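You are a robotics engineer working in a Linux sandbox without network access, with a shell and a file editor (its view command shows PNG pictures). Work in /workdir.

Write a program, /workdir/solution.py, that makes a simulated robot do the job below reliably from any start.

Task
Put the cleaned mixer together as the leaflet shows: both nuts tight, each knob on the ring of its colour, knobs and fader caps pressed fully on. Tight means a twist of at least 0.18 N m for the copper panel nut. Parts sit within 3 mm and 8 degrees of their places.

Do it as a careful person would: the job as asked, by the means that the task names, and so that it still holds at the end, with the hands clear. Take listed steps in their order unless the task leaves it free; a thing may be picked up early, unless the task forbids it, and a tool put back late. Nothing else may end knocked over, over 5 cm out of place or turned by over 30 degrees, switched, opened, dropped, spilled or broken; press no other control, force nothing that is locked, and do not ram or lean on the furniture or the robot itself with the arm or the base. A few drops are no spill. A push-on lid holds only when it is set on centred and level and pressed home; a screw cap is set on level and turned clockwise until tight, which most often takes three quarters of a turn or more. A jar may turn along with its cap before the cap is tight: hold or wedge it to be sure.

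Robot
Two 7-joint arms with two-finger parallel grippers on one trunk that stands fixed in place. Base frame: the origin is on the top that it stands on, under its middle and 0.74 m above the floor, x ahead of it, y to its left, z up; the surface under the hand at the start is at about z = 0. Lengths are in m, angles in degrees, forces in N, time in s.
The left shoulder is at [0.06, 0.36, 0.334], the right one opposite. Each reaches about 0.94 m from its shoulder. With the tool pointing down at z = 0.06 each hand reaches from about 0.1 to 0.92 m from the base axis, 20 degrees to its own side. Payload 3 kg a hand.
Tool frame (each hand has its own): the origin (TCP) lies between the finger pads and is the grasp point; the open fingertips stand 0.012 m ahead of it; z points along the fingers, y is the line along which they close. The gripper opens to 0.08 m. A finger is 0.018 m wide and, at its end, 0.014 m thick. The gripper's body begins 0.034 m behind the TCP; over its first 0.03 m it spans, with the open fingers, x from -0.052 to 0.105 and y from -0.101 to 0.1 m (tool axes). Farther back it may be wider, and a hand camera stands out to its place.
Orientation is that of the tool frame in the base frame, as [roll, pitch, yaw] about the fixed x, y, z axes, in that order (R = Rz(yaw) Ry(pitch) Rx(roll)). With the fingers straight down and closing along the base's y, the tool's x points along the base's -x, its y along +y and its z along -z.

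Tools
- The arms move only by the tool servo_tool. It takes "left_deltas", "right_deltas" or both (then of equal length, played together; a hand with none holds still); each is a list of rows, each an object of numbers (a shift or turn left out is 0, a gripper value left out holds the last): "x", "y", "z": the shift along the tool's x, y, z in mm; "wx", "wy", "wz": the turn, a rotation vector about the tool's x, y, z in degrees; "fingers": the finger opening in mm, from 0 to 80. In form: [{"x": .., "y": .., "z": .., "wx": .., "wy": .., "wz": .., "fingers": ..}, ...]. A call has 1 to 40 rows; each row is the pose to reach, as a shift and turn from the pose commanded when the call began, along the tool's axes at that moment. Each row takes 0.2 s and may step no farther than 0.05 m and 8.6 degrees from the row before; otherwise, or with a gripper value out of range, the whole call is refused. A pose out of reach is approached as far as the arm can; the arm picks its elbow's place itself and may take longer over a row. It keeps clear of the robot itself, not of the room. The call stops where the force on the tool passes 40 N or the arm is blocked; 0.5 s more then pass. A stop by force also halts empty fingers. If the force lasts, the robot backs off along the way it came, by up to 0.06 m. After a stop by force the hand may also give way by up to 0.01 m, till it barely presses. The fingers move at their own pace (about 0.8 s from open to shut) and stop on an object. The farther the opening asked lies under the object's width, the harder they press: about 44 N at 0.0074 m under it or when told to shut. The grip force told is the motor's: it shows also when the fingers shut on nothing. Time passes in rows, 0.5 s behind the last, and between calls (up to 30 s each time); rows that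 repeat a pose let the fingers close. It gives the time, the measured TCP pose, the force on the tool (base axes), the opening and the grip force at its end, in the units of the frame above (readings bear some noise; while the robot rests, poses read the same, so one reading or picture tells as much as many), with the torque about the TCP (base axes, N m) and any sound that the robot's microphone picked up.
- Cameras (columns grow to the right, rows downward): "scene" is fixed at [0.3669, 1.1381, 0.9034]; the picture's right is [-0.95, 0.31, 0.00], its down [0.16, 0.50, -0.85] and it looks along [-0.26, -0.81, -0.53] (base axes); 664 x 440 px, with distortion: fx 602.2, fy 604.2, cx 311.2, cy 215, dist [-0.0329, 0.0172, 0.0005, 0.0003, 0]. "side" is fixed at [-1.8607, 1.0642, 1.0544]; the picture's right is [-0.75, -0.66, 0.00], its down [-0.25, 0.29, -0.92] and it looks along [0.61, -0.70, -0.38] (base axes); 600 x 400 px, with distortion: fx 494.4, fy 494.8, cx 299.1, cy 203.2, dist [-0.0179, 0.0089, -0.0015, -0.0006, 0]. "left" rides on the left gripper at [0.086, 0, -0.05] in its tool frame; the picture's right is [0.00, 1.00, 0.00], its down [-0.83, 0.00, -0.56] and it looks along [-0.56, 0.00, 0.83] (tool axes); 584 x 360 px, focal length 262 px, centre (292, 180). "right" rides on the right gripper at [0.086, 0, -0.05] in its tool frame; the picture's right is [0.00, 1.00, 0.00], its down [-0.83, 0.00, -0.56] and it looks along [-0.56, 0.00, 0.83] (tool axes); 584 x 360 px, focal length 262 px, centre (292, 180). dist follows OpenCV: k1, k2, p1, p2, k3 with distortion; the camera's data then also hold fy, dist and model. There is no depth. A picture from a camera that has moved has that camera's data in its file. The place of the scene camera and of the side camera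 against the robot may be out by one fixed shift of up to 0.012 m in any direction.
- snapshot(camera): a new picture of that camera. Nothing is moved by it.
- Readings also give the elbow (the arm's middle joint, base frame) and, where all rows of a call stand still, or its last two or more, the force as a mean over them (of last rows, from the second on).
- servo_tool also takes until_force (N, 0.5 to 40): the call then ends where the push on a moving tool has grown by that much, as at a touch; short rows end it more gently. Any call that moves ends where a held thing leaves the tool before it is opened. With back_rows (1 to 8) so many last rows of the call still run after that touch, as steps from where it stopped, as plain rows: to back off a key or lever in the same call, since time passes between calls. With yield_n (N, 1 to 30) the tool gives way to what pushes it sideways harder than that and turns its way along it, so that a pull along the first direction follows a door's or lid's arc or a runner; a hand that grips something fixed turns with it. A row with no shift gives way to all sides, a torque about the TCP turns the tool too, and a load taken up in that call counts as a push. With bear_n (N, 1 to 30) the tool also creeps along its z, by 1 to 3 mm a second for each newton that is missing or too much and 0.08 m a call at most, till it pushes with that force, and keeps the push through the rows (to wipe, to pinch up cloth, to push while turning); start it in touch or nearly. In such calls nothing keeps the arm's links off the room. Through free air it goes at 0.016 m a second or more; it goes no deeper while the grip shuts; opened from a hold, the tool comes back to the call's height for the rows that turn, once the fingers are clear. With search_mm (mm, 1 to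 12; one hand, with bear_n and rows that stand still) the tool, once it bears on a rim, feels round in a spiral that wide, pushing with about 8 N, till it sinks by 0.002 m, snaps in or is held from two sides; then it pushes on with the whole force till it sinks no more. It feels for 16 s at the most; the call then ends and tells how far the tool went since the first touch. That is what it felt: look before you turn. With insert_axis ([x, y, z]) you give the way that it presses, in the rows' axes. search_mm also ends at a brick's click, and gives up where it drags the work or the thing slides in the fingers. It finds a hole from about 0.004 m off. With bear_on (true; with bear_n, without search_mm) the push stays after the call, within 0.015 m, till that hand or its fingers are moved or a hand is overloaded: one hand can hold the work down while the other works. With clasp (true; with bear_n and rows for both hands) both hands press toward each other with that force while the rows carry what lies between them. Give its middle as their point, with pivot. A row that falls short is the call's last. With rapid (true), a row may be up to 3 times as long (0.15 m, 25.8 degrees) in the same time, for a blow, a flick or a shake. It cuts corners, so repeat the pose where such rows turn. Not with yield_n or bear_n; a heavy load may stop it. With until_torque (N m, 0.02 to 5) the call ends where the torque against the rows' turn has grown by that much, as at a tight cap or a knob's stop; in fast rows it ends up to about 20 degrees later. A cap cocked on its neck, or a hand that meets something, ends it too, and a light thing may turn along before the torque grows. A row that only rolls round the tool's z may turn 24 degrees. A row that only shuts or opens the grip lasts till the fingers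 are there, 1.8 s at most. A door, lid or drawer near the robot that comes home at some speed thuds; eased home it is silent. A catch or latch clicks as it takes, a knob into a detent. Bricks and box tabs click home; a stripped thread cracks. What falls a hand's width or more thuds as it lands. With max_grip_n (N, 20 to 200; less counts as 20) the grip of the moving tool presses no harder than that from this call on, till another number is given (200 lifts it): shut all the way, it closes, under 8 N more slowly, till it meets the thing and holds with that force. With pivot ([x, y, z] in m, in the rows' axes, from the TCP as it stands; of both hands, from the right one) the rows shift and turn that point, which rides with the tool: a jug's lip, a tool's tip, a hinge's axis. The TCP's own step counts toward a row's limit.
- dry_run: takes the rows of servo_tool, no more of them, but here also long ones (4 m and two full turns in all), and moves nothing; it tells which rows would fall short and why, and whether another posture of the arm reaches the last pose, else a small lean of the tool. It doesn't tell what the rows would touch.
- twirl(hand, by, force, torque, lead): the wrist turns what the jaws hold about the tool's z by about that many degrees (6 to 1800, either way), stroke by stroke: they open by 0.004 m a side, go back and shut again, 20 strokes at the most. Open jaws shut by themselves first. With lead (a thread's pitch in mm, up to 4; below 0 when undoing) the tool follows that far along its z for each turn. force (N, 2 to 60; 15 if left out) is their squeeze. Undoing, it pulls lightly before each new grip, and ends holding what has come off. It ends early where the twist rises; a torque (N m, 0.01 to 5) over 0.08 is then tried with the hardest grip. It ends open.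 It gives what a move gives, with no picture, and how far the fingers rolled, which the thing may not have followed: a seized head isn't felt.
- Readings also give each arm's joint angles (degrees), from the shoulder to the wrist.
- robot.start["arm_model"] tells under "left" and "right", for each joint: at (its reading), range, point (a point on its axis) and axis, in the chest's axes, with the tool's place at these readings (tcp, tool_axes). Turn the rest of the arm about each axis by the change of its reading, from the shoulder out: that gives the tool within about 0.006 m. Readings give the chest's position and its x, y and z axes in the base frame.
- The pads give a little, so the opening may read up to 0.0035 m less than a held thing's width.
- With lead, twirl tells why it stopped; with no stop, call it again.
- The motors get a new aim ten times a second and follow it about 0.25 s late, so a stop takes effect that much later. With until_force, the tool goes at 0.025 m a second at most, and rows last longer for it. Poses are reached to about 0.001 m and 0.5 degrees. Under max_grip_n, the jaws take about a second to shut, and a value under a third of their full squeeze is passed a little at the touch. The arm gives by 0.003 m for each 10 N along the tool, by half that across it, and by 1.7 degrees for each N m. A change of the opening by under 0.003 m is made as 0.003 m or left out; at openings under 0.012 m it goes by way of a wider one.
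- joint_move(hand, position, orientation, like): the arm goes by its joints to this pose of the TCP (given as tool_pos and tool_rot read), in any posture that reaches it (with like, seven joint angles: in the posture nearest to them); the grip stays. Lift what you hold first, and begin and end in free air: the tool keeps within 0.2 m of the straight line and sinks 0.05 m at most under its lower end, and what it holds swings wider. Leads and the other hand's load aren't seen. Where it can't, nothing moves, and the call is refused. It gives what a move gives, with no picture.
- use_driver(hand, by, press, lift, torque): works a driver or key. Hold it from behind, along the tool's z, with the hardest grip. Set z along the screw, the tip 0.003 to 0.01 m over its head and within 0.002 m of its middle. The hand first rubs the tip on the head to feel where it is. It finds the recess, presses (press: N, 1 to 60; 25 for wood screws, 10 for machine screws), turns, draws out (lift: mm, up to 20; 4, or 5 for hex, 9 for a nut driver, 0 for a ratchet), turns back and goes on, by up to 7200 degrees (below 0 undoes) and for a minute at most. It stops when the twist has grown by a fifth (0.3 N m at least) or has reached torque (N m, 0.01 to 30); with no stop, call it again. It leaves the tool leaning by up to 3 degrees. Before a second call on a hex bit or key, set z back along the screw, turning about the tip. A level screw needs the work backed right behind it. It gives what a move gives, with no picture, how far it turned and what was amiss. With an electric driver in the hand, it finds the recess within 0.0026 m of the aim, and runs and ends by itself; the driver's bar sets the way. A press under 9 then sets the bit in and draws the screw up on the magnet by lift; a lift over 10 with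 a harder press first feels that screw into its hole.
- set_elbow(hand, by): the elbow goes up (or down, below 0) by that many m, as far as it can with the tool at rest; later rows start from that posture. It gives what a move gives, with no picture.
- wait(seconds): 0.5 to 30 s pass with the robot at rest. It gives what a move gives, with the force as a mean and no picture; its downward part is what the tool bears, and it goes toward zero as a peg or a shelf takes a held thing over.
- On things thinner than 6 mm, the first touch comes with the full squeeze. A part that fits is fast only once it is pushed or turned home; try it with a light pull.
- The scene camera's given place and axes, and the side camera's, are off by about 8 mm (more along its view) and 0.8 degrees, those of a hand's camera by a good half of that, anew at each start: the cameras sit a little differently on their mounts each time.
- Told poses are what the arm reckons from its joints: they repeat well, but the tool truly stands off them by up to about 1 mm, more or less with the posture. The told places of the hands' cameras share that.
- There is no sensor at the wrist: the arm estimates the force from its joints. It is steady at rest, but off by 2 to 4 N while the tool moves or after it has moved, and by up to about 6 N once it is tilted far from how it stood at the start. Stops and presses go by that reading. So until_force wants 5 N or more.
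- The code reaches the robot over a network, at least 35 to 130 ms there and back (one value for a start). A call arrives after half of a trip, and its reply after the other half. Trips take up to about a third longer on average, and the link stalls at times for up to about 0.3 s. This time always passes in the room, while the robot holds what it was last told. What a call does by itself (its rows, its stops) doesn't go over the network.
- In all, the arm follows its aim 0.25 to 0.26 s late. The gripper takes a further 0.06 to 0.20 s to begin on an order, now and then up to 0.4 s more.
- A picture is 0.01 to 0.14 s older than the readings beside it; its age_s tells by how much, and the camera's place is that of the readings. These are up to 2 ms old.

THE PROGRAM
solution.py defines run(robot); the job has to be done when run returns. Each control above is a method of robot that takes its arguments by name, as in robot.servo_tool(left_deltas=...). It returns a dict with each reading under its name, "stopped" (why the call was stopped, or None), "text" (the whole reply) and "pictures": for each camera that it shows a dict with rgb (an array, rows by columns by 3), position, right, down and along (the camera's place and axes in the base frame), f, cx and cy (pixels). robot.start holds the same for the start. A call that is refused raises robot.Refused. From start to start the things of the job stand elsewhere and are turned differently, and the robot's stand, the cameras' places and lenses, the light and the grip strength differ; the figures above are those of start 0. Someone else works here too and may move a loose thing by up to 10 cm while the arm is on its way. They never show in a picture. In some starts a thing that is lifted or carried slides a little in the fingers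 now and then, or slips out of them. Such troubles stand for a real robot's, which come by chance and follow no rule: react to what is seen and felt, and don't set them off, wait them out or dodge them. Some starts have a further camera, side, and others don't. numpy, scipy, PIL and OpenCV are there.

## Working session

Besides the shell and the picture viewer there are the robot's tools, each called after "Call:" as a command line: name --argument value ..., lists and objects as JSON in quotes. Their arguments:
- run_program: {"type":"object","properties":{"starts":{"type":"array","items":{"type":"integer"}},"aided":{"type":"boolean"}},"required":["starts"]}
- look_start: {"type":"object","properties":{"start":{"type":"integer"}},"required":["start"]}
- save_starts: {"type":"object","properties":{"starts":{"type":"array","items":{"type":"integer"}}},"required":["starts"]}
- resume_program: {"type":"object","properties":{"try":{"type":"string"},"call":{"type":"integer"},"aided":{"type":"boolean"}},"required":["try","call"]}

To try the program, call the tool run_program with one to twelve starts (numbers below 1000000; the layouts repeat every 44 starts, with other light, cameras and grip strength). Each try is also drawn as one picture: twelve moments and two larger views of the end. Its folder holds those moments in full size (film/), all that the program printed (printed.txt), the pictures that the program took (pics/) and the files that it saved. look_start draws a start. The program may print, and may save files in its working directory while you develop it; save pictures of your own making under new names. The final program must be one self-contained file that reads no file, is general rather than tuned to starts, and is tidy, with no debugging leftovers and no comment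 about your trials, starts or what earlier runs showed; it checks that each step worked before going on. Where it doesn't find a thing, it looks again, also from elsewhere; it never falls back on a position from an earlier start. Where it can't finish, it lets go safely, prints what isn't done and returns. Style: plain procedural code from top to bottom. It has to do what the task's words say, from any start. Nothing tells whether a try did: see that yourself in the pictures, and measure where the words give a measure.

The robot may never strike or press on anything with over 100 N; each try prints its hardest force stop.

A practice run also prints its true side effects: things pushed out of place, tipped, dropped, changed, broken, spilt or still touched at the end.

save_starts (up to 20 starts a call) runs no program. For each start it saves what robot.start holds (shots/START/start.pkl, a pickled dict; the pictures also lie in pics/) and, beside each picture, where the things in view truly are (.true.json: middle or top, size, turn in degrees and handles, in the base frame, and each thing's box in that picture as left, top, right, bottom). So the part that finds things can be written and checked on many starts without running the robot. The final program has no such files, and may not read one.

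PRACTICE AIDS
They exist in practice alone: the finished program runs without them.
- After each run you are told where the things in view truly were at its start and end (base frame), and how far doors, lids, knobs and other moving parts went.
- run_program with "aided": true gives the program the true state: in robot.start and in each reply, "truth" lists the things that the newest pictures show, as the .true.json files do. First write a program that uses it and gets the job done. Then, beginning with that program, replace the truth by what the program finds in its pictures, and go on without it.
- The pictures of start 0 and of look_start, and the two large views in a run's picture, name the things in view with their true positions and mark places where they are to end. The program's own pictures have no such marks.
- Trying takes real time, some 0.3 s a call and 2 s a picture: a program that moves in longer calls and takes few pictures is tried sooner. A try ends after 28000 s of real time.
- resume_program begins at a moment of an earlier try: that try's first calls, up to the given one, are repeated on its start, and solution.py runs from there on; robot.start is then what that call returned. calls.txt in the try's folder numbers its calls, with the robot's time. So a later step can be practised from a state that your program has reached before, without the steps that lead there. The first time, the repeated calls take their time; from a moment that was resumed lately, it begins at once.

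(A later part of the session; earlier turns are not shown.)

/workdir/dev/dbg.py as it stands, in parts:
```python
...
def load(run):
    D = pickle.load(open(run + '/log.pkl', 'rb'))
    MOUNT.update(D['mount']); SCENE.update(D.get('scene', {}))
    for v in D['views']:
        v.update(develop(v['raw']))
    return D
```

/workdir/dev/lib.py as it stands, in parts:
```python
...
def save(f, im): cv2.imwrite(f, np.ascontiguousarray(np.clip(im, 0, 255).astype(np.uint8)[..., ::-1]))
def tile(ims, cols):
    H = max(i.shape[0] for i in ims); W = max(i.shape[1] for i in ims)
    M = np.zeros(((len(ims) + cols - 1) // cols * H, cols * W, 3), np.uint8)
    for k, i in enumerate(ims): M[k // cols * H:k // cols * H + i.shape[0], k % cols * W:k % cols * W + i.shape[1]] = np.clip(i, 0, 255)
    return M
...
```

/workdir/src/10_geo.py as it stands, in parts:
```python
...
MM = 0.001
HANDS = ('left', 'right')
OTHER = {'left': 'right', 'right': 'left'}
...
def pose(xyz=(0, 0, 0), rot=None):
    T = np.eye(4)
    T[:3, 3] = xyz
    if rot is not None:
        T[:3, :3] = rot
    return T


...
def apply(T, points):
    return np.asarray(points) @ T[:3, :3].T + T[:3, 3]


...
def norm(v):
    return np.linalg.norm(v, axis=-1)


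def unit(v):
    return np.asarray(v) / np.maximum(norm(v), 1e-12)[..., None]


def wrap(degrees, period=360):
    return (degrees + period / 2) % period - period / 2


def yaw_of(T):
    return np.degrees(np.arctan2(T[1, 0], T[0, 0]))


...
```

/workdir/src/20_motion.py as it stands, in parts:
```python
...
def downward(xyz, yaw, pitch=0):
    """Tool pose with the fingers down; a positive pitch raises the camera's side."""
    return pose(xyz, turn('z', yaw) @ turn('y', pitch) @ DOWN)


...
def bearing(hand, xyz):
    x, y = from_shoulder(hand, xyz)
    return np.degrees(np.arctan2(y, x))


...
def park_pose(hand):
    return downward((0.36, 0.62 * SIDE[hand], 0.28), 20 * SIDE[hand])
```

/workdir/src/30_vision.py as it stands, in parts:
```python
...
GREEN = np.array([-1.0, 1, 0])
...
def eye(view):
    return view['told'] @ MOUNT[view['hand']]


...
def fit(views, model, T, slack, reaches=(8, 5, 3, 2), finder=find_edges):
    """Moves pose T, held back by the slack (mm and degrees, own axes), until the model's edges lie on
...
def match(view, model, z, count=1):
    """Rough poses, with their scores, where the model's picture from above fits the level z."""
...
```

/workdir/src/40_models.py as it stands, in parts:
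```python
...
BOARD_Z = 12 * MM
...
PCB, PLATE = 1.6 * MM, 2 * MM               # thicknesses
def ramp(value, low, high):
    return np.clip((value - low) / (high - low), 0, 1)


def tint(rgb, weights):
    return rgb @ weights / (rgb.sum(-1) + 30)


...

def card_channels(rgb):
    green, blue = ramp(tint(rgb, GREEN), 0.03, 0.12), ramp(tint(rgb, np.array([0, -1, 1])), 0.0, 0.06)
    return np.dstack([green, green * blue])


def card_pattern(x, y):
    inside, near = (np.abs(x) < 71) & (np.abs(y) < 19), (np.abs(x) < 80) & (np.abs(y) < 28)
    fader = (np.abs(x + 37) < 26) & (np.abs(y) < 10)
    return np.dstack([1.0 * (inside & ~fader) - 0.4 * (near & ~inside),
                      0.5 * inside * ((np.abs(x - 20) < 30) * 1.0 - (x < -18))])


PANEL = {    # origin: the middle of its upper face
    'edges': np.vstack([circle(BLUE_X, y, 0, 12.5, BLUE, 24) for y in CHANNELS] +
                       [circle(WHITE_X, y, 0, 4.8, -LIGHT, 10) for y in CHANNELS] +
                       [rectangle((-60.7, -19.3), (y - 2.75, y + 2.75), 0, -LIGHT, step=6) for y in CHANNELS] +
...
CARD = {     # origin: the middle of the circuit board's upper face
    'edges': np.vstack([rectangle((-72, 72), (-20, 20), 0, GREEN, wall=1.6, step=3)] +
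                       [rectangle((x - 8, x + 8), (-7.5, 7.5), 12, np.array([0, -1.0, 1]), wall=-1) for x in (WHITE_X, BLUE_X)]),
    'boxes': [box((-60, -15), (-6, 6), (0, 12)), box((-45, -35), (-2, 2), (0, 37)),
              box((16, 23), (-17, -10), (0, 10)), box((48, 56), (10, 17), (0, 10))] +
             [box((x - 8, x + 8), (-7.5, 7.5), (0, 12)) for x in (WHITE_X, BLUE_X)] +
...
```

```bash
cd /workdir; cut -c1-330 runs/007_start0/notes.txt | head -40; echo; cut -c1-330 runs/007_start3/notes.txt | head -40
```

```text
[   3.2 #2] panel (413.8 212.3 26.5 | yaw 0.0 tilt 0.0) 0.871444046497345 case (418.7 -42.7 30.0 | yaw 0.0 tilt 0.0) 0.894472062587738
[  19.2 #12] calibration left 5 [-7.37 -2.04 -5.1 ] [0.13 0.4  0.12] 0.1271057667874568
[  26.1 #16] case left (415.1 -49.7 30.5 | yaw -0.1 tilt 0.1) 1.0 ['(415.2 -49.4 30.3 | yaw -0.1 tilt 0.1)', '(415.0 -50.0 30.4 | yaw -0.0 tilt 0.1)']
[  30.7 #18] cards [('(481.5 -342.0 13.6 | yaw 80.0 tilt 0.0)', np.float64(0.7234914898872375)), ('(189.0 -589.5 13.6 | yaw -92.0 tilt 0.0)', np.float64(0.4223041832447052)), ('(216.5 -589.5 13.6 | yaw -120.0 tilt 0.0)', np.float64(0.39596450328826904))]
[  48.2 #28] calibration right 5 [ 1.43 -1.94 -1.21] [ 0.19 -0.02  0.02] 0.17307762246634975
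[  55.0 #32] case right (414.8 -49.5 30.2 | yaw -0.4 tilt 0.0) 1.0 ['(415.0 -49.2 30.2 | yaw -0.4 tilt 0.1)', '(414.5 -49.7 30.2 | yaw -0.4 tilt 0.1)']
[  55.0 #32] CHECKPOINT cards
[  58.3 #34] card None (478.2 -340.4 14.9 | yaw 81.3 tilt 0.2) 1.0 ([0.478, -0.341, 0.031], -8.0, 0)
[  59.8 #36] card None (478.3 -340.4 14.8 | yaw 81.3 tilt 0.2) 0.5 ([0.435, -0.369, 0.031], -9.0, 0)
[  61.1 #37]   servo ['right'] 2 {} stopped: stopped in row 2 (right hand): the force on the tool passed its limit at 40 N (the readings are from after the stop); the commanded pose is now the measured one pos [ 479.4 -337.    62.4] F [-2.1, -0.3, 1.2] M [-0.1, -0.36, -0.07] w 0.08 0.1
[  61.1 #37]    text: stops so far: 1, the hardest at 40 N | stopped in row 2 (right hand): the force on the tool passed its limit at 40 N (the readings are from after the stop); the commanded pose is now the measured one
[  62.5 #38]    text: left_mean force: [-0.88, 0.74, -0.38] | right_mean force: [-2.18, 0.4, 0.77] | stops so far: 1, the hardest at 40 N
[  64.9 #39]   servo ['right'] 8 {'until_force': 8} stopped: stopped in row 8 (right hand): the force on the tool changed by as much as was asked; the commanded pose now lies on the row's line, as far along as the tool got pos [ 480.6 -338.3   31.9] F [-1.3, -0.1, 1.0] M [-0.08, -0.26, 0.0] w 0.0304 0.1
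[  64.9 #39]    text: stops so far: 1, the hardest at 40 N | stopped in row 8 (right hand): the force on the tool changed by as much as was asked; the commanded pose now lies on the row's line, as far along as the tool got
[  66.4 #40]    text: left_mean force: [-0.88, 0.71, -0.37] | right_mean force: [-1.59, -0.2, 0.82] | stops so far: 1, the hardest at 40 N
[  66.4 #40] gripped 0.0 30.9 [-1.6, -0.2, 0.7]
[  68.2 #41]    text: stops so far: 1, the hardest at 40 N
[  71.5 #42]    text: stops so far: 1, the hardest at 40 N
[  71.5 #43] in hand [0. 0. 0. 0. 0. 0.] 0.0 (414.9 5.2 91.9 | yaw -0.4 tilt 0.2) ([0.371, -0.255, 0.031], 10.0, 0) [-0.1, 0.4, 0.1]
[  72.9 #44]    text: stops so far: 1, the hardest at 40 N
[  74.0 #45]    text: stops so far: 1, the hardest at 40 N
[  74.0 #46] above (416.0 5.7 43.9 | yaw -0.3 tilt 0.3) seat (415.1 5.5 31.8 | yaw -0.4 tilt 0.0)
[  78.2 #47]   servo ['right'] 17 {'until_force': 7} stopped: None pos [417.1   3.8  45.8] F [-3.4, 0.3, 2.4] M [-0.18, -0.2, -0.06] w 0.0 31.1
[  78.2 #47]    text: stops so far: 1, the hardest at 40 N
[  78.2 #47] down None (414.8 5.7 28.7 | yaw -0.4 tilt 0.3)
[  79.8 #49]    text: left_mean force: [-0.65, 0.74, -0.2] | right_mean force: [-3.31, 0.31, 2.45] | stops so far: 1, the hardest at 40 N
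[  81.3 #50]    text: stops so far: 1, the hardest at 40 N
[  83.1 #51]    text: left_mean force: [-0.77, 0.72, -0.07] | right_mean force: [-1.88, 0.27, -0.07] | stops so far: 1, the hardest at 40 N
[  83.1 #52] seated (415.1 5.5 31.8 | yaw -0.4 tilt 0.0) 0.0 ([0.371, -0.255, 0.031], 10.0, 0)
[  86.8 #53]    text: right hand out of reach, approached as far as the arm can: row 8 (row 8: the arm would meet the robot's body; short by 0.014 m and 2.0 degrees) | stops so far: 1, the hardest at 40 N
[  86.8 #54] card out of reach (189.0 -589.5 13.6 | yaw -92.0 tilt 0.0) 0.0 ([0.316, -0.436, 0.031], -68.0, 0)
[  87.9 #55]    text: right hand out of reach, approached as far as the arm can: row 1 (row 1: joint 4 at its end (1 is at the shoulder); short by 0.036 m and 5.0 degrees) | stops so far: 1, the hardest at 40 N
[  87.9 #56] card out of reach (164.9 -584.3 -11.7 | yaw -122.8 tilt 20.5) 0.55 ([0.316, -0.436, 0.031], -68.0, 0)
[  89.0 #57]    text: right hand out of reach, approached as far as the arm can: row 1 (row 1: joint 4 at its end (1 is at the shoulder); short by 0.033 m and 7.0 degrees) | stops so far: 1, the hardest at 40 N
[  90.6 #58]    text: left_mean force: [-0.72, 1.63, -0.2] | right_mean force: [-1.8, 1.07, 0.26] | stops so far: 1, the hardest at 40 N
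[  91.5 #59]   servo ['right'] 37 {'until_force': 8} stopped: None pos [ 308.4 -284.   116.4] F [-1.8, 0.0, 0.4] M [-0.35, -0.13, -0.3] w 0.0302 0.1
[  91.5 #59]    text: right hand out of reach, approached as far as the arm can: row 1 (row 1: joint 4 at its end (1 is at the shoulder); short by 0.004 m and 1.0 degrees) | stops so far: 1, the hardest at 40 N
[  91.5 #60]   REFUSED servo_tool row 1 steps farther than a row can; nothing moved
[  91.5 #60] Traceback (most recent call last):
  File "solution.py", line 682, in run

[   3.2 #2] panel (412.9 262.5 26.5 | yaw 0.0 tilt 0.0) 0.9093889594078064 case (417.9 7.5 30.0 | yaw 0.0 tilt 0.0) 0.8261791467666626
[  18.0 #12] calibration left 5 [-2.11 -1.57 -5.18] [ 0.37 -0.42  0.03] 0.13600464851678076
[  24.5 #16] case left (414.7 7.1 30.1 | yaw 0.1 tilt 0.0) 0.8560606060606061 ['(414.7 0.2 30.0 | yaw 0.1 tilt 0.1)', '(414.8 0.2 30.0 | yaw 0.1 tilt 0.0)']
[  28.8 #18] cards [('(416.8 -174.0 13.6 | yaw 0.0 tilt 0.0)', np.float64(0.6545828580856323)), ('(186.8 -554.0 13.6 | yaw -8.0 tilt 0.0)', np.float64(0.4040452539920807)), ('(304.3 -584.0 13.6 | yaw 160.0 tilt 0.0)', np.float64(0.3870515823364258))]
[  33.3 #19]    text: right hand out of reach, approached as far as the arm can: row 15 (row 15: the arm is stretched; short by 0.028 m and 3.0 degrees)
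[  33.3 #19] calib move out of reach
[  45.5 #28] calibration right 5 [2.65 2.8  0.39] [-0.04  0.39  0.1 ] 0.12184850531077668
[  52.1 #32] case right (414.8 10.3 30.2 | yaw -0.1 tilt 0.1) 0.75 ['(414.8 15.5 30.2 | yaw -0.1 tilt 0.1)', '(415.1 0.0 29.5 | yaw 0.0 tilt 0.1)']
[  52.1 #32] CHECKPOINT cards
[  54.2 #34] card None (420.2 -169.7 14.4 | yaw -0.0 tilt 0.1) 1.0 ([0.42, -0.17, 0.031], -90.0, 0)
[  55.4 #36] card None (420.0 -169.7 14.3 | yaw -0.0 tilt 0.1) 1.0 ([0.42, -0.17, 0.031], -90.0, 0)
[  58.8 #39]    text: left_mean force: [3.09, 0.05, 1.69] | right_mean force: [-0.98, 1.94, 0.91]
[  60.9 #40]   servo ['right'] 8 {'until_force': 8} stopped: None pos [ 423.7 -169.5   28.5] F [-1.8, 3.2, 1.5] M [-0.14, -0.11, 0.24] w 0.0304 0.1
[  62.1 #41]    text: left_mean force: [3.13, 0.05, 1.78] | right_mean force: [-1.87, 3.09, 1.86]
[  62.1 #41] gripped 0.0143 27.0 [-1.6, 2.9, 1.8]
[  66.2 #44] in hand [ 0.49  0.1   0.35  0.11  0.12 -0.07] 0.9846153846153847 (415.9 66.0 91.5 | yaw 0.0 tilt 0.3) ([0.416, 0.066, 0.108], -90.0, 0) [-2.3, 2.4, 1.1]
[  68.5 #47] above (415.3 65.6 47.2 | yaw -0.2 tilt 0.2) seat (414.9 65.3 31.8 | yaw -0.1 tilt 0.1)
[  69.9 #48]   servo ['right'] 20 {'until_force': 7} stopped: stopped in row 4 (right hand): the force on the tool changed by as much as was asked; the commanded pose now lies on the row's line, as far along as the tool got pos [418.2  64.8  61.2] F [-2.6, 1.8, 2.1] M [-0.12, -0.17, 0.23] w 0.0143 27.1
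[  69.9 #48]    text: stopped in row 4 (right hand): the force on the tool changed by as much as was asked; the commanded pose now lies on the row's line, as far along as the tool got
[  69.9 #48] down stopped in row 4 (right hand): the force on the tool changed by as much as was asked; the commanded pose now lies on the row's line, as far along as the tool got (415.0 65.0 47.3 | yaw -0.3 tilt 0.1)
[  71.1 #50]    text: left_mean force: [1.96, -0.1, 1.74] | right_mean force: [-1.67, 1.99, 0.95]
[  73.8 #52]    text: left_mean force: [1.92, -0.09, 1.72] | right_mean force: [-1.07, 1.11, 0.67]
[  73.8 #53] seated (415.3 62.7 32.3 | yaw 0.2 tilt 2.2) 0.22556390977443608 ([0.415, 0.055, 0.049], -91.0, 0)
[  78.8 #54]    text: right hand out of reach, approached as far as the arm can: row 10 (row 10: joint 4 at its end (1 is at the shoulder); short by 0.04 m and 1.0 degrees)
[  78.8 #55] card out of reach (186.8 -554.0 13.6 | yaw -8.0 tilt 0.0) 0.0 ([0.364, -0.375, 0.031], 81.0, 0)
[  79.7 #56]    text: right hand out of reach, approached as far as the arm can: row 1 (row 1: joint 4 at its end (1 is at the shoulder); short by 0.039 m and 0.0 degrees)
[  79.7 #57] card out of reach (186.8 -554.0 13.6 | yaw -8.0 tilt 0.0) 0.0 ([0.364, -0.375, 0.031], 81.0, 0)
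[  80.5 #58]    text: right hand out of reach, approached as far as the arm can: row 1 (row 1: joint 4 at its end (1 is at the shoulder); short by 0.04 m and 0.0 degrees)
[  82.0 #59]    text: left_mean force: [1.7, 1.37, 1.75] | right_mean force: [-2.34, 1.28, 0.35]
[  82.8 #60]   servo ['right'] 34 {'until_force': 8} stopped: None pos [ 299.6 -262.9  126.5] F [-1.7, 2.1, 0.1] M [-0.16, 0.06, 0.24] w 0.0295 0.0
[  82.8 #60]    text: right hand out of reach, approached as far as the arm can: row 1 (row 1: joint 4 at its end (1 is at the shoulder); short by 0.004 m and 0.0 degrees)
[  82.8 #61]   REFUSED servo_tool row 1 steps farther than a row can; nothing moved
[  82.8 #61] Traceback (most recent call last):
  File "solution.py", line 682, in run
    main(robot)
    ~~~~^^^^^^^
  File "solution.py", line 672, in main
    put_card(robot, 'right', card, case @ pose((0, y * MM, PCB)))
    ~~~~~~~~^^^^^^^^^^^^^^^^^^^^^^^^^^^^^^^^^^^^^^^^^^^^^^^^^^^^^
  File "solution.py", line 585, in put_card
```

View /workdir/runs/007_start0/film.png

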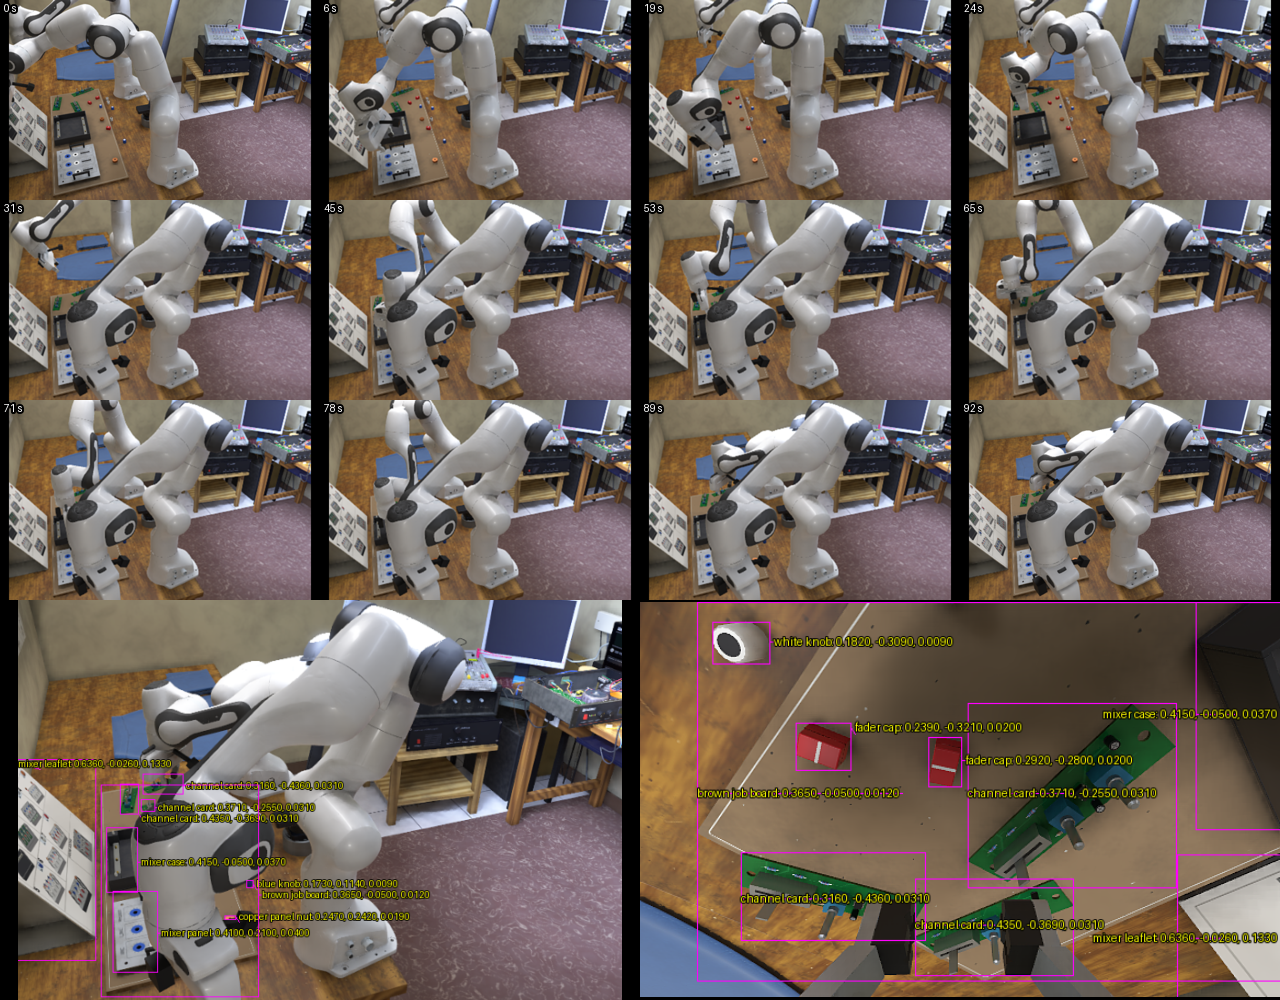

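```bash
cd /workdir; cat > dev/kin.py <<'E'
exec(open('/workdir/dev/lib.py').read())
START=pickle.load(open('/workdir/shots/0/start.pkl','rb'))
AM={h:{k:np.array(v,float) for k,v in START['arm_model'][h].items()} for h in HANDS}
CH=np.array([0,0,0.334])
def rod(a,t):
    K=np.array([[0,-a[2],a[1]],[a[2],0,-a[0]],[-a[1],a[0],0]])
    return np.eye(3)+np.sin(t)*K+(1-np.cos(t))*K@K
def fk(h,q):
    m=AM[h]; R=np.eye(3); t=CH.copy(); P=[];A=[]
    for i in range(7):
        p=R@m['point'][i]+t; a=R@unit(m['axis'][i]); P.append(p);A.append(a)
        Q=rod(a,np.radians(q[i]-m['at'][i])); R=Q@R; t=Q@(t-p)+p
    return pose(R@m['tcp']+t,R@Rotation.from_matrix(m['tool_axes'].T).as_matrix()),np.array(P),np.array(A)
def ik(h,T,q,n=40):
    q=np.array(q,float); lo,hi=AM[h]['range'].T
    for _ in range(n):
        X,P,A=fk(h,q)
        e=np.r_[T[:3,3]-X[:3,3],0.3*Rotation.from_matrix(T[:3,:3]@X[:3,:3].T).as_rotvec()]
        if norm(e)<3e-4: return q
        J=np.vstack([np.cross(A,X[:3,3]-P).T,0.3*A.T])
        d=np.degrees(J.T@np.linalg.solve(J@J.T+1e-4*np.eye(6),e))
        q=np.clip(q+d*min(1,25/abs(d).max()),lo,hi)
    return None
def seg(a,b,r,n=5): return [np.r_[a+(b-a)*s,r] for s in np.linspace(0,1,n)]
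def spheres(h,q):
    X,P,A=fk(h,q); sh=P[0]; base=sh*[1,1,0]; s=1 if h=='right' else -1
    f=A[4]*s; z=X[:3,2]
    low=seg(base+[-0.08,0,0.02],base+[0,0,0.02],0.075,3)+seg(base+[0,0,0.08],sh,0.062,7)+seg(sh-0.075*A[1],sh+0.075*A[1],0.06,4)+seg(sh,P[2],0.065,7)
    mid=seg(P[3]-0.06*A[3],P[3]+0.06*A[3],0.06,3)+seg(P[4]-0.36*f,P[4]-0.2*f,0.06,4)
    end=seg(P[4]-0.15*f,P[4],0.06,4)+seg(P[4]-0.07*A[5],P[4]+0.07*A[5],0.055,3)+seg(P[6]-0.03*z,P[6]+0.08*z,0.05,4)
    hand=[np.r_[apply(X,np.array(p[:3])*MM),p[3]*MM] for p in [(0,y,-62,32) for y in (-72,-36,0,36,72)]+[(82,y,-58,26) for y in (-20,20)]+[(50,0,-70,25),(-28,0,-65,26),(0,30,-5,15),(0,-30,-5,15)]]
    return np.array(low),np.array(mid),np.array(end+hand)
def dist(a,b): return (norm(a[:,None,:3]-b[None,:,:3])-a[:,None,3]-b[None,:,3]).min()
def margins(h,q,other):
    low,mid,end=spheres(h,q); lo,hi=AM[h]['range'].T
    return min(dist(low,end),dist(np.vstack([mid,end]),other)), np.minimum(q-lo,hi-q).min(), (np.vstack([mid,end[:11]])[:,2]-np.vstack([mid,end[:11]])[:,3]).min()
E
cat > dev/a9.py <<'E'
exec(open('dev/kin.py').read())
import sys
rng=np.random.default_rng(0)
parked={h:np.vstack(spheres(h,ik(h,park_pose(h),AM[h]['at']))) for h in HANDS}
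p=np.array([float(sys.argv[1]),float(sys.argv[2]),0.014])
b=bearing('right',p); print(p,'bearing',b)
for h in HANDS:
  lo,hi=AM[h]['range'].T
  for pitch in (-20,0,20,40):
    row=[]
    for yaw in range(-180,180,30):
        T=downward(p,b+yaw,pitch); best=None
        for k in range(14):
            q=ik(h,T,lo+(hi-lo)*rng.uniform(0.15,0.85,7),30)
            if q is None: continue
            c,j,z=margins(h,q,parked[OTHER[h]])
            s=min(c*1000,j*3,z*1000)
            if best is None or s>best[0]: best=(s,q)
        row.append('  --' if best is None else '%4.0f'%best[0])
    print(h.ljust(5),'%3d'%pitch,''.join(row))
E
(python3 dev/a9.py 0.182 -0.33 > /tmp/a & python3 dev/a9.py 0.17 -0.25 > /tmp/b; wait; cat /tmp/a /tmp/b)
```

```text
[ 0.18 -0.33  0.01] bearing 13.8150253412616
left  -20  -17 -17 -17 -36 -38 -52 -60 -52 -38 -36 -17 -17
left    0  -16 -16 -21 -40 -21 -37 -39 -37 -21 -40 -21 -16
left   20  -30 -21 -40 -36 -17 -19 -17 -19 -17 -36 -38 -21
left   40  -69 -88  --  --  -- -21 -21 -21 -21 -28 -47 -44
right -20  -17  -- -17  --  --  --  --  --  --  --  --  --
right   0   -- -16 -21  --  --  -- -39  -- -21  -- -21 -16
right  20   --  --  -- -36  -- -19 -17 -19  --  --  --  --
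right  40   --  --  --  -- -21 -20 -21 -20 -20  --  --  --
[ 0.17 -0.25  0.01] bearing 44.99999999999999
left  -20  -17 -17 -17 -17 -17 -29 -36 -29 -17 -17 -17 -17
left    0  -16 -16 -16 -16 -16 -16 -16 -16 -16 -16 -16 -16
left   20  -17 -17 -17 -17 -17 -17 -17 -17 -17 -17 -17 -17
left   40  -39 -50 -23 -21 -21 -21 -21 -21 -21 -21 -23 -21
right -20  -17  -- -17  -- -17  --  --  -- -17 -17  -- -17
right   0  -16 -16 -16  --  --  -- -16 -16 -16  -- -16 -16
right  20   --  --  -- -17 -17 -17 -17 -17  -- -17 -17  --
right  40   --  --  -- -21 -21 -21 -21 -20 -21 -21  --  --
```

```bash
cd /workdir; sed -i 's/seg(P\[6\]-0.03\*z,P\[6\]+0.08\*z,0.05,4)/seg(P[6]-0.137*z,P[6]-0.025*z,0.05,4)/' dev/kin.py; (python3 dev/a9.py 0.182 -0.33 > /tmp/a & python3 dev/a9.py 0.17 -0.25 > /tmp/b; wait; cat /tmp/a /tmp/b;python3 dev/a9.py 0.22 -0.36 > /tmp/a & python3 dev/a9.py 0.22 -0.47 > /tmp/b; wait; cat /tmp/a /tmp/b)
```

```text
[ 0.18 -0.33  0.01] bearing 13.8150253412616
left  -20   34  25  -2 -36 -38 -52 -66 -52 -38 -36  -2   9
left    0   10  13 -21 -40 -21 -37 -39 -37 -21 -40 -21  14
left   20  -66 -42 -40 -36 -11 -19 -15 -19  -2 -36 -38 -42
left   40 -108 -88  --  --  --   6  15   6   9 -28 -47 -47
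right -20   34  --  -2  --  --  --  --  --  --  --  --  --
right   0   --   5 -21  --  --  -- -39  -- -21  -- -21   0
right  20   --  --  -- -36  -- -19 -15 -19  --  --  --  --
right  40   --  --  --  --   5   6  15   6   9  --  --  --
[ 0.17 -0.25  0.01] bearing 44.99999999999999
left  -20   64  55  21  -7  -9 -29 -36 -29  -9  -7  21  52
left    0   15  15   6 -10   6  -9 -11  -9   6 -10   6  15
left   20  -36 -17  -9  -7  21  10  14  10  21  -7  -9 -17
left   40 -100 -50 -23  -5  33  36  44  36  33  -5 -23 -34
right -20   34  --  20  --  -9  --  --  --  -9  -7  --   0
right   0   18   7   6  --  --  -- -11  -9   6  --   0  15
right  20   --  --  --  -7   7   0  -9 -15  --  -7  -9  --
right  40   --  --  --  -6  18  36  36  33  14  -6  --  --
[ 0.22 -0.36  0.01] bearing 0.0
left  -20   53  57  25  -3  -5 -25 -32 -72 -54  --  --  27
left    0   30  14  10  -6  10  -5  -7 -44  10  -6  10  32
left   20  -32 -27 -53  --  --  14  18  14  25  -3  -5 -13
left   40  -98 -83  --  --  --  --  48  41  36  -2 -19 -31
right -20   -8 -12  25  --  --  --  --  --  -5  --  -- -11
right   0   20  14  10  -6  10  -5  -7  -5  10  -6  10  20
right  20   --  --  --  -3  --  -9   0  --  --  -3  --  --
right  40   -- -31 -22  -2  18  38  42  34  22  -2  --  --
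[ 0.22 -0.47  0.01] bearing -34.5085229876684
left  -20   --  --  --  -- -14 -27  --  --  --  --  --  --
left    0   --  --  --  --  --  --  --  --  --  --  --  --
left   20   --  --  --  --  --  --  --  --  --  --  -4 -24
left   40  -69  --  --  --  --  --  --  --  --  16  12 -13
right -20   21  14  16  -7  14  --  --   6  11  --   9   8
right   0   --  28  29  16  30  26  21  26  34  27  27  40
right  20   --  --   2  28   8   9  14  11  10   6   9   2
right  40   -- -13   1  16  29  51  57  45  35  16   6  --
```

```bash
cd /workdir; python3 - <<'E'
import pickle
L=pickle.load(open('runs/004_start0/log.pkl','rb'))
for i,l in enumerate(L): print(i,l['tag'],l['h'],l['pos'],l['rot'],l['w'])
E
grep -n "grip\|side" dev/p2.py | head -20
```

```text
0 panel left [0.4524, 0.2102, 0.1403] [-179.9, -34.0, 179.8] 0.08
1 panel left [0.3836, 0.2097, 0.1453] [180.0, 0.0, 179.7] 0.08
2 panel left [0.4057, 0.2143, 0.1482] [-180.0, -9.9, 135.0] 0.08
3 panel left [0.4103, 0.1959, 0.1473] [-179.9, -20.1, 89.9] 0.08
4 panel left [0.4103, 0.2496, 0.1317] [-180.0, 10.0, 90.2] 0.08
5 panel left [0.4144, 0.2149, 0.1483] [179.9, -10.2, 45.1] 0.08
6 panel left [0.4313, 0.1733, 0.14] [180.0, -34.1, 120.0] 0.08
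7 panel left [0.4277, 0.2106, 0.1106] [-180.0, -15.0, 180.0] 0.08
8 panel left [0.4059, 0.2059, 0.148] [-179.8, -9.9, -135.4] 0.08
9 panel left [0.4127, 0.2247, 0.1471] [-179.8, -20.2, -100.2] 0.08
10 panel left [0.4075, 0.2107, 0.2151] [-179.8, -19.8, -180.0] 0.08
11 case left [0.4521, -0.0496, 0.14] [179.9, -34.0, -179.9] 0.08
12 case left [0.3832, -0.0496, 0.1452] [180.0, 0.2, -179.8] 0.08
13 case left [0.4055, -0.0454, 0.1478] [-180.0, -9.9, 135.1] 0.08
14 case left [0.4104, -0.0639, 0.1473] [-179.8, -20.0, 90.1] 0.08
15 case left [0.4099, -0.0103, 0.1318] [179.9, 10.1, 90.1] 0.08
16 case left [0.415, -0.0452, 0.1479] [180.0, -9.9, 44.9] 0.08
17 case left [0.431, -0.0862, 0.1408] [179.7, -34.0, 120.3] 0.08
18 case left [0.4276, -0.0492, 0.1106] [-179.8, -14.9, 180.0] 0.08
19 case left [0.4057, -0.054, 0.1478] [-180.0, -9.8, -134.9] 0.08
20 case left [0.4129, -0.0354, 0.1477] [-179.7, -19.8, -100.0] 0.08
21 case left [0.4077, -0.0491, 0.2151] [-179.8, -20.1, 179.9] 0.08
22 card right [0.4134, -0.2553, 0.1009] [179.8, -34.1, -179.7] 0.08
23 card right [0.3667, -0.255, 0.1128] [179.7, -0.2, 179.9] 0.08
24 card right [0.3784, -0.2482, 0.1121] [179.8, -10.1, -135.0] 0.08
25 card right [0.3665, -0.2308, 0.1088] [-179.9, -20.0, -79.8] 0.08
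26 card right [0.375, -0.28, 0.1175] [-180.0, 9.9, -79.9] 0.08
27 card right [0.3925, -0.2185, 0.1013] [-179.9, -33.8, -120.2] 0.08
28 card right [0.3947, -0.251, 0.0919] [-180.0, -14.9, -170.0] 0.08
29 card right [0.3781, -0.2619, 0.1124] [-179.9, -9.9, 134.9] 0.08
30 card right [0.3754, -0.2792, 0.1094] [179.8, -20.0, 99.9] 0.08
31 card right [0.3802, -0.2547, 0.1674] [179.9, -20.0, 179.9] 0.08
32 case right [0.4524, -0.0499, 0.1412] [179.9, -34.0, 179.9] 0.08
33 case right [0.3832, -0.0502, 0.1462] [-180.0, 0.2, 179.9] 0.08
34 case right [0.4053, -0.0545, 0.1484] [179.7, -10.0, -135.1] 0.08
35 case right [0.4073, -0.0357, 0.1476] [-179.9, -20.2, -80.1] 0.08
36 case right [0.4194, -0.1027, 0.1465] [-179.9, 10.0, -79.9] 0.08
37 case right [0.4307, -0.0133, 0.1409] [179.9, -34.1, -120.0] 0.08
38 case right [0.4205, -0.0483, 0.1297] [180.0, -15.1, -170.0] 0.08
39 case right [0.4059, -0.0456, 0.1488] [180.0, -10.1, 134.9] 0.08
40 case right [0.4124, -0.0645, 0.148] [179.9, -20.1, 100.0] 0.08
41 case right [0.4098, -0.0509, 0.2058] [-180.0, -19.9, 179.8] 0.08
42 grip right [0.4201, -0.1501, 0.2506] [-180.0, 50.0, -90.1] 0.08
43 grip right [0.4201, -0.1499, 0.2506] [-180.0, 50.0, -90.0] 0.08
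44 grip right [0.4201, -0.1499, 0.2506] [-180.0, 50.0, -90.0] 0.08
45 grip right [0.4201, -0.1499, 0.2506] [-180.0, 50.0, -90.0] 0.08
4:    LOG.append(dict(tag=tag, h=h, pic=pic, pos=LAST[h + '_tool_pos'], rot=LAST[h + '_tool_rot'], q=LAST[h + '_joint angles'], w=LAST[h + '_gripper_width'], truth=r.get('truth')))
23:    # gripper views
27:        snap(robot, 'right', 'grip')
```

```bash
cd /workdir; cat > dev/a10.py <<'E'
exec(open('dev/lib.py').read())
ims=[]
for r in ('007_start0','007_start3'):
    D=load('runs/'+r)
    V=D['views']
    print([(v['id'],v['tag']) for v in V])
    ims+=[[v for v in V if v['tag']=='find'][1]['raw'],[v for v in V if v['tag']=='case'][2]['raw']]
ims+=[v['raw'] for v in V if v['tag']=='card held'][:2]
save('pics/m.png',tile(ims,2))
E
python3 dev/a10.py
```

```text
[(0, 'find'), (1, 'calib'), (2, 'calib'), (3, 'calib'), (4, 'calib'), (5, 'calib'), (6, 'case'), (7, 'case'), (8, 'find'), (9, 'calib'), (10, 'calib'), (11, 'calib'), (12, 'calib'), (13, 'calib'), (14, 'case'), (15, 'case'), (16, 'card'), (17, 'card'), (18, 'card held'), (19, 'card held'), (20, 'card held'), (21, 'card seated'), (22, 'card'), (23, 'card')]
[(0, 'find'), (1, 'calib'), (2, 'calib'), (3, 'calib'), (4, 'calib'), (5, 'calib'), (6, 'case'), (7, 'case'), (8, 'find'), (9, 'calib'), (10, 'calib'), (11, 'calib'), (12, 'calib'), (13, 'calib'), (14, 'case'), (15, 'case'), (16, 'card'), (17, 'card'), (18, 'card held'), (19, 'card held'), (20, 'card held'), (21, 'card seated'), (22, 'card'), (23, 'card')]
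```

View /workdir/pics/m.png

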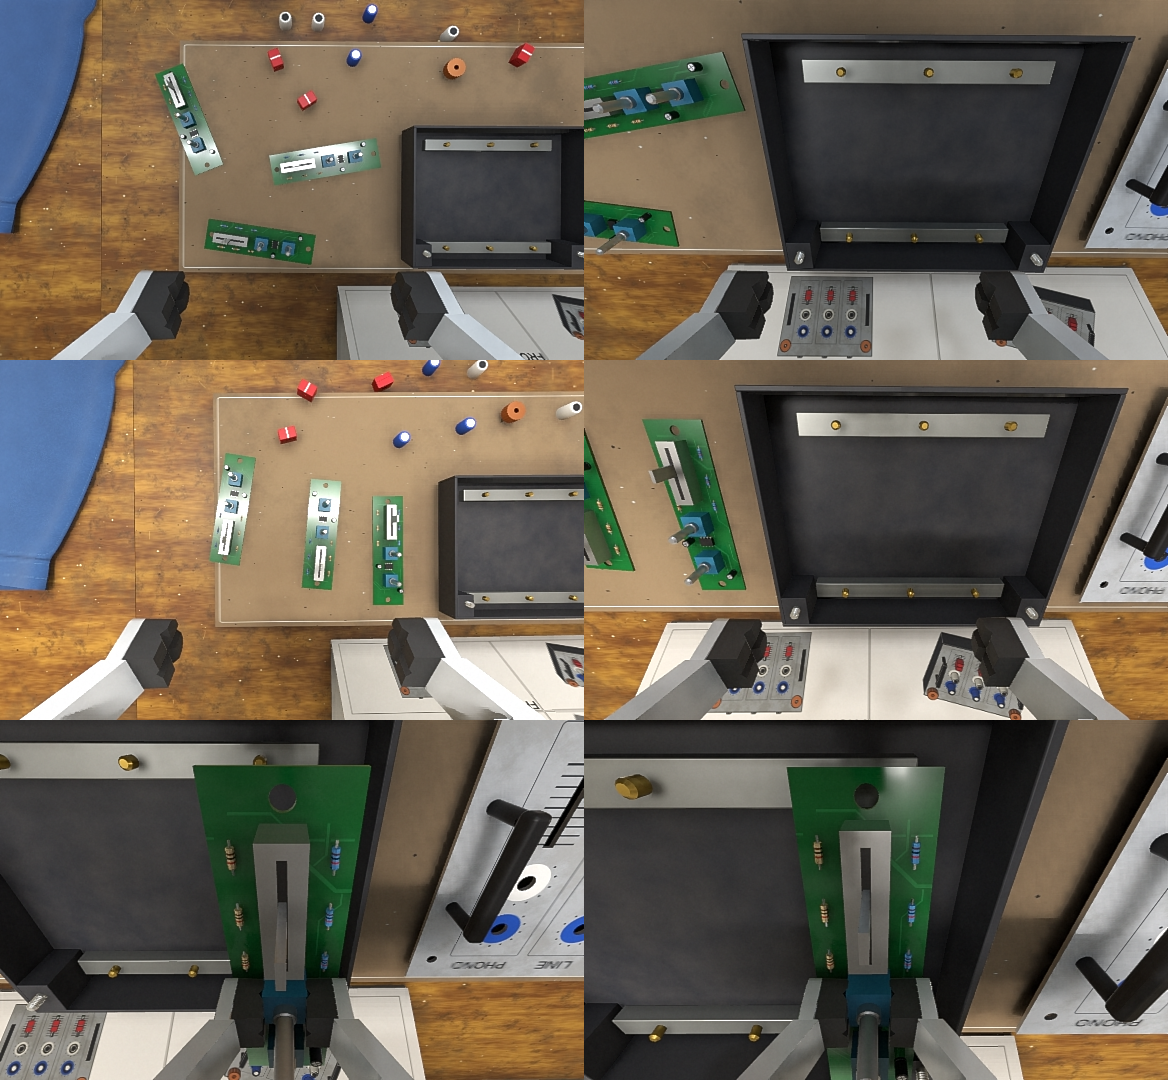

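```bash
cd /workdir; python3 - <<'E'
p='src/40_models.py'; s=open(p).read()
a=s.index('def card_channels'); b=s.index('PANEL = {')
s=s[:a]+'''def card_channels(rgb):
    blue, green = tint(rgb, np.array([0, -1, 1])), tint(rgb, GREEN)
    return np.dstack([ramp(green, -0.025, 0.005) * ramp(blue, 0.09, 0.05) * ramp(np.maximum(green, -blue), 0, 0.02),
                      ramp(blue, 0.0, 0.04) * ramp(green, 0.03, 0.08)])


def card_pattern(x, y):
    inside, near = (np.abs(x) < 71) & (np.abs(y) < 19), (np.abs(x) < 84) & (np.abs(y) < 31)
    fader = (np.abs(x + 37) < 26) & (np.abs(y) < 10)
    pots = (np.abs(np.abs(x - 20) - 17.5) < 10) & (np.abs(y) < 10)
    return np.dstack([1.0 * (inside & ~fader & ~pots) - 0.6 * (near & ~inside),
                      1.0 * pots - 0.5 * fader - 0.6 * (near & ~inside)])


'''+s[b:]
open(p,'w').write(s)
E
cat > dev/a11.py <<'E'
exec(open('dev/lib.py').read())
ims=[]
for r in ['007_start0','007_start3']+['005_start%d'%s for s in (17,8,2,15,10,6)]:
    D=load('runs/'+r)
    v=[v for v in D['views'] if v['tag'] in('find','survey') and v['hand']=='right'][0]
    tr=v['truth'] or D['truth']
    t0=time.time(); out=[]
    for T,s in match(v,CARD,BOARD_Z+PCB,5):
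        F,sh=fit([v],CARD,T,(20,20,5,5,5,10),(5,3,2,2))
        t=min([t for t in tr if t['name']=='channel card'],key=lambda t:norm(np.array(t['centre'][:2])-T[:2,3]))
        out.append('%.2f/%.2f d%.0f y%.0f'%(s,sh,norm(np.array(t['centre'][:2])-F[:2,3])*1000,wrap(yaw_of(F)-t['yaw']-90)))
    print(r,' | '.join(out),'%.1fs'%(time.time()-t0))
    ims.append(np.dstack([card_channels(v['rgb'])*255,v['rgb'][...,2]*0.3]))
save('pics/m.png',cv2.resize(tile(ims,3),None,fx=0.7,fy=0.7))
E
python3 dev/a11.py
```

```text
007_start0 0.78/1.00 d0 y-1 | 0.75/1.00 d1 y-0 | 0.67/0.99 d1 y-0 | 0.27/0.36 d96 y-179 | 0.27/0.07 d28 y-37 0.6s
007_start3 0.81/1.00 d0 y0 | 0.63/0.99 d0 y-0 | 0.63/1.00 d1 y-0 | 0.32/0.37 d60 y77 | 0.32/0.29 d68 y-96 0.5s
005_start17 0.81/0.99 d1 y0 | 0.79/1.00 d1 y0 | 0.57/1.00 d1 y0 | 0.34/0.12 d41 y128 | 0.31/0.17 d39 y50 0.6s
005_start8 0.79/1.00 d0 y0 | 0.77/1.00 d1 y-0 | 0.35/0.00 d36 y180 | 0.32/0.08 d28 y37 | 0.31/0.00 d56 y88 0.5s
005_start2 0.81/1.00 d0 y0 | 0.64/1.00 d3 y-0 | 0.58/1.00 d2 y-180 | 0.35/0.34 d81 y-90 | 0.31/0.18 d51 y104 0.6s
005_start15 0.81/1.00 d0 y-0 | 0.44/0.00 d218 y-88 | 0.43/0.00 d261 y0 | 0.43/0.26 d214 y-90 | 0.40/0.00 d26 y151 0.5s
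005_start10 0.84/1.00 d1 y0 | 0.82/1.00 d1 y0 | 0.70/1.00 d2 y0 | 0.31/0.35 d56 y-90 | 0.31/0.09 d41 y123 0.5s
005_start6 0.68/1.00 d1 y-0 | 0.66/0.98 d1 y-0 | 0.26/0.36 d84 y-1 | 0.24/0.10 d53 y138 | 0.23/0.12 d31 y40 0.5s
```

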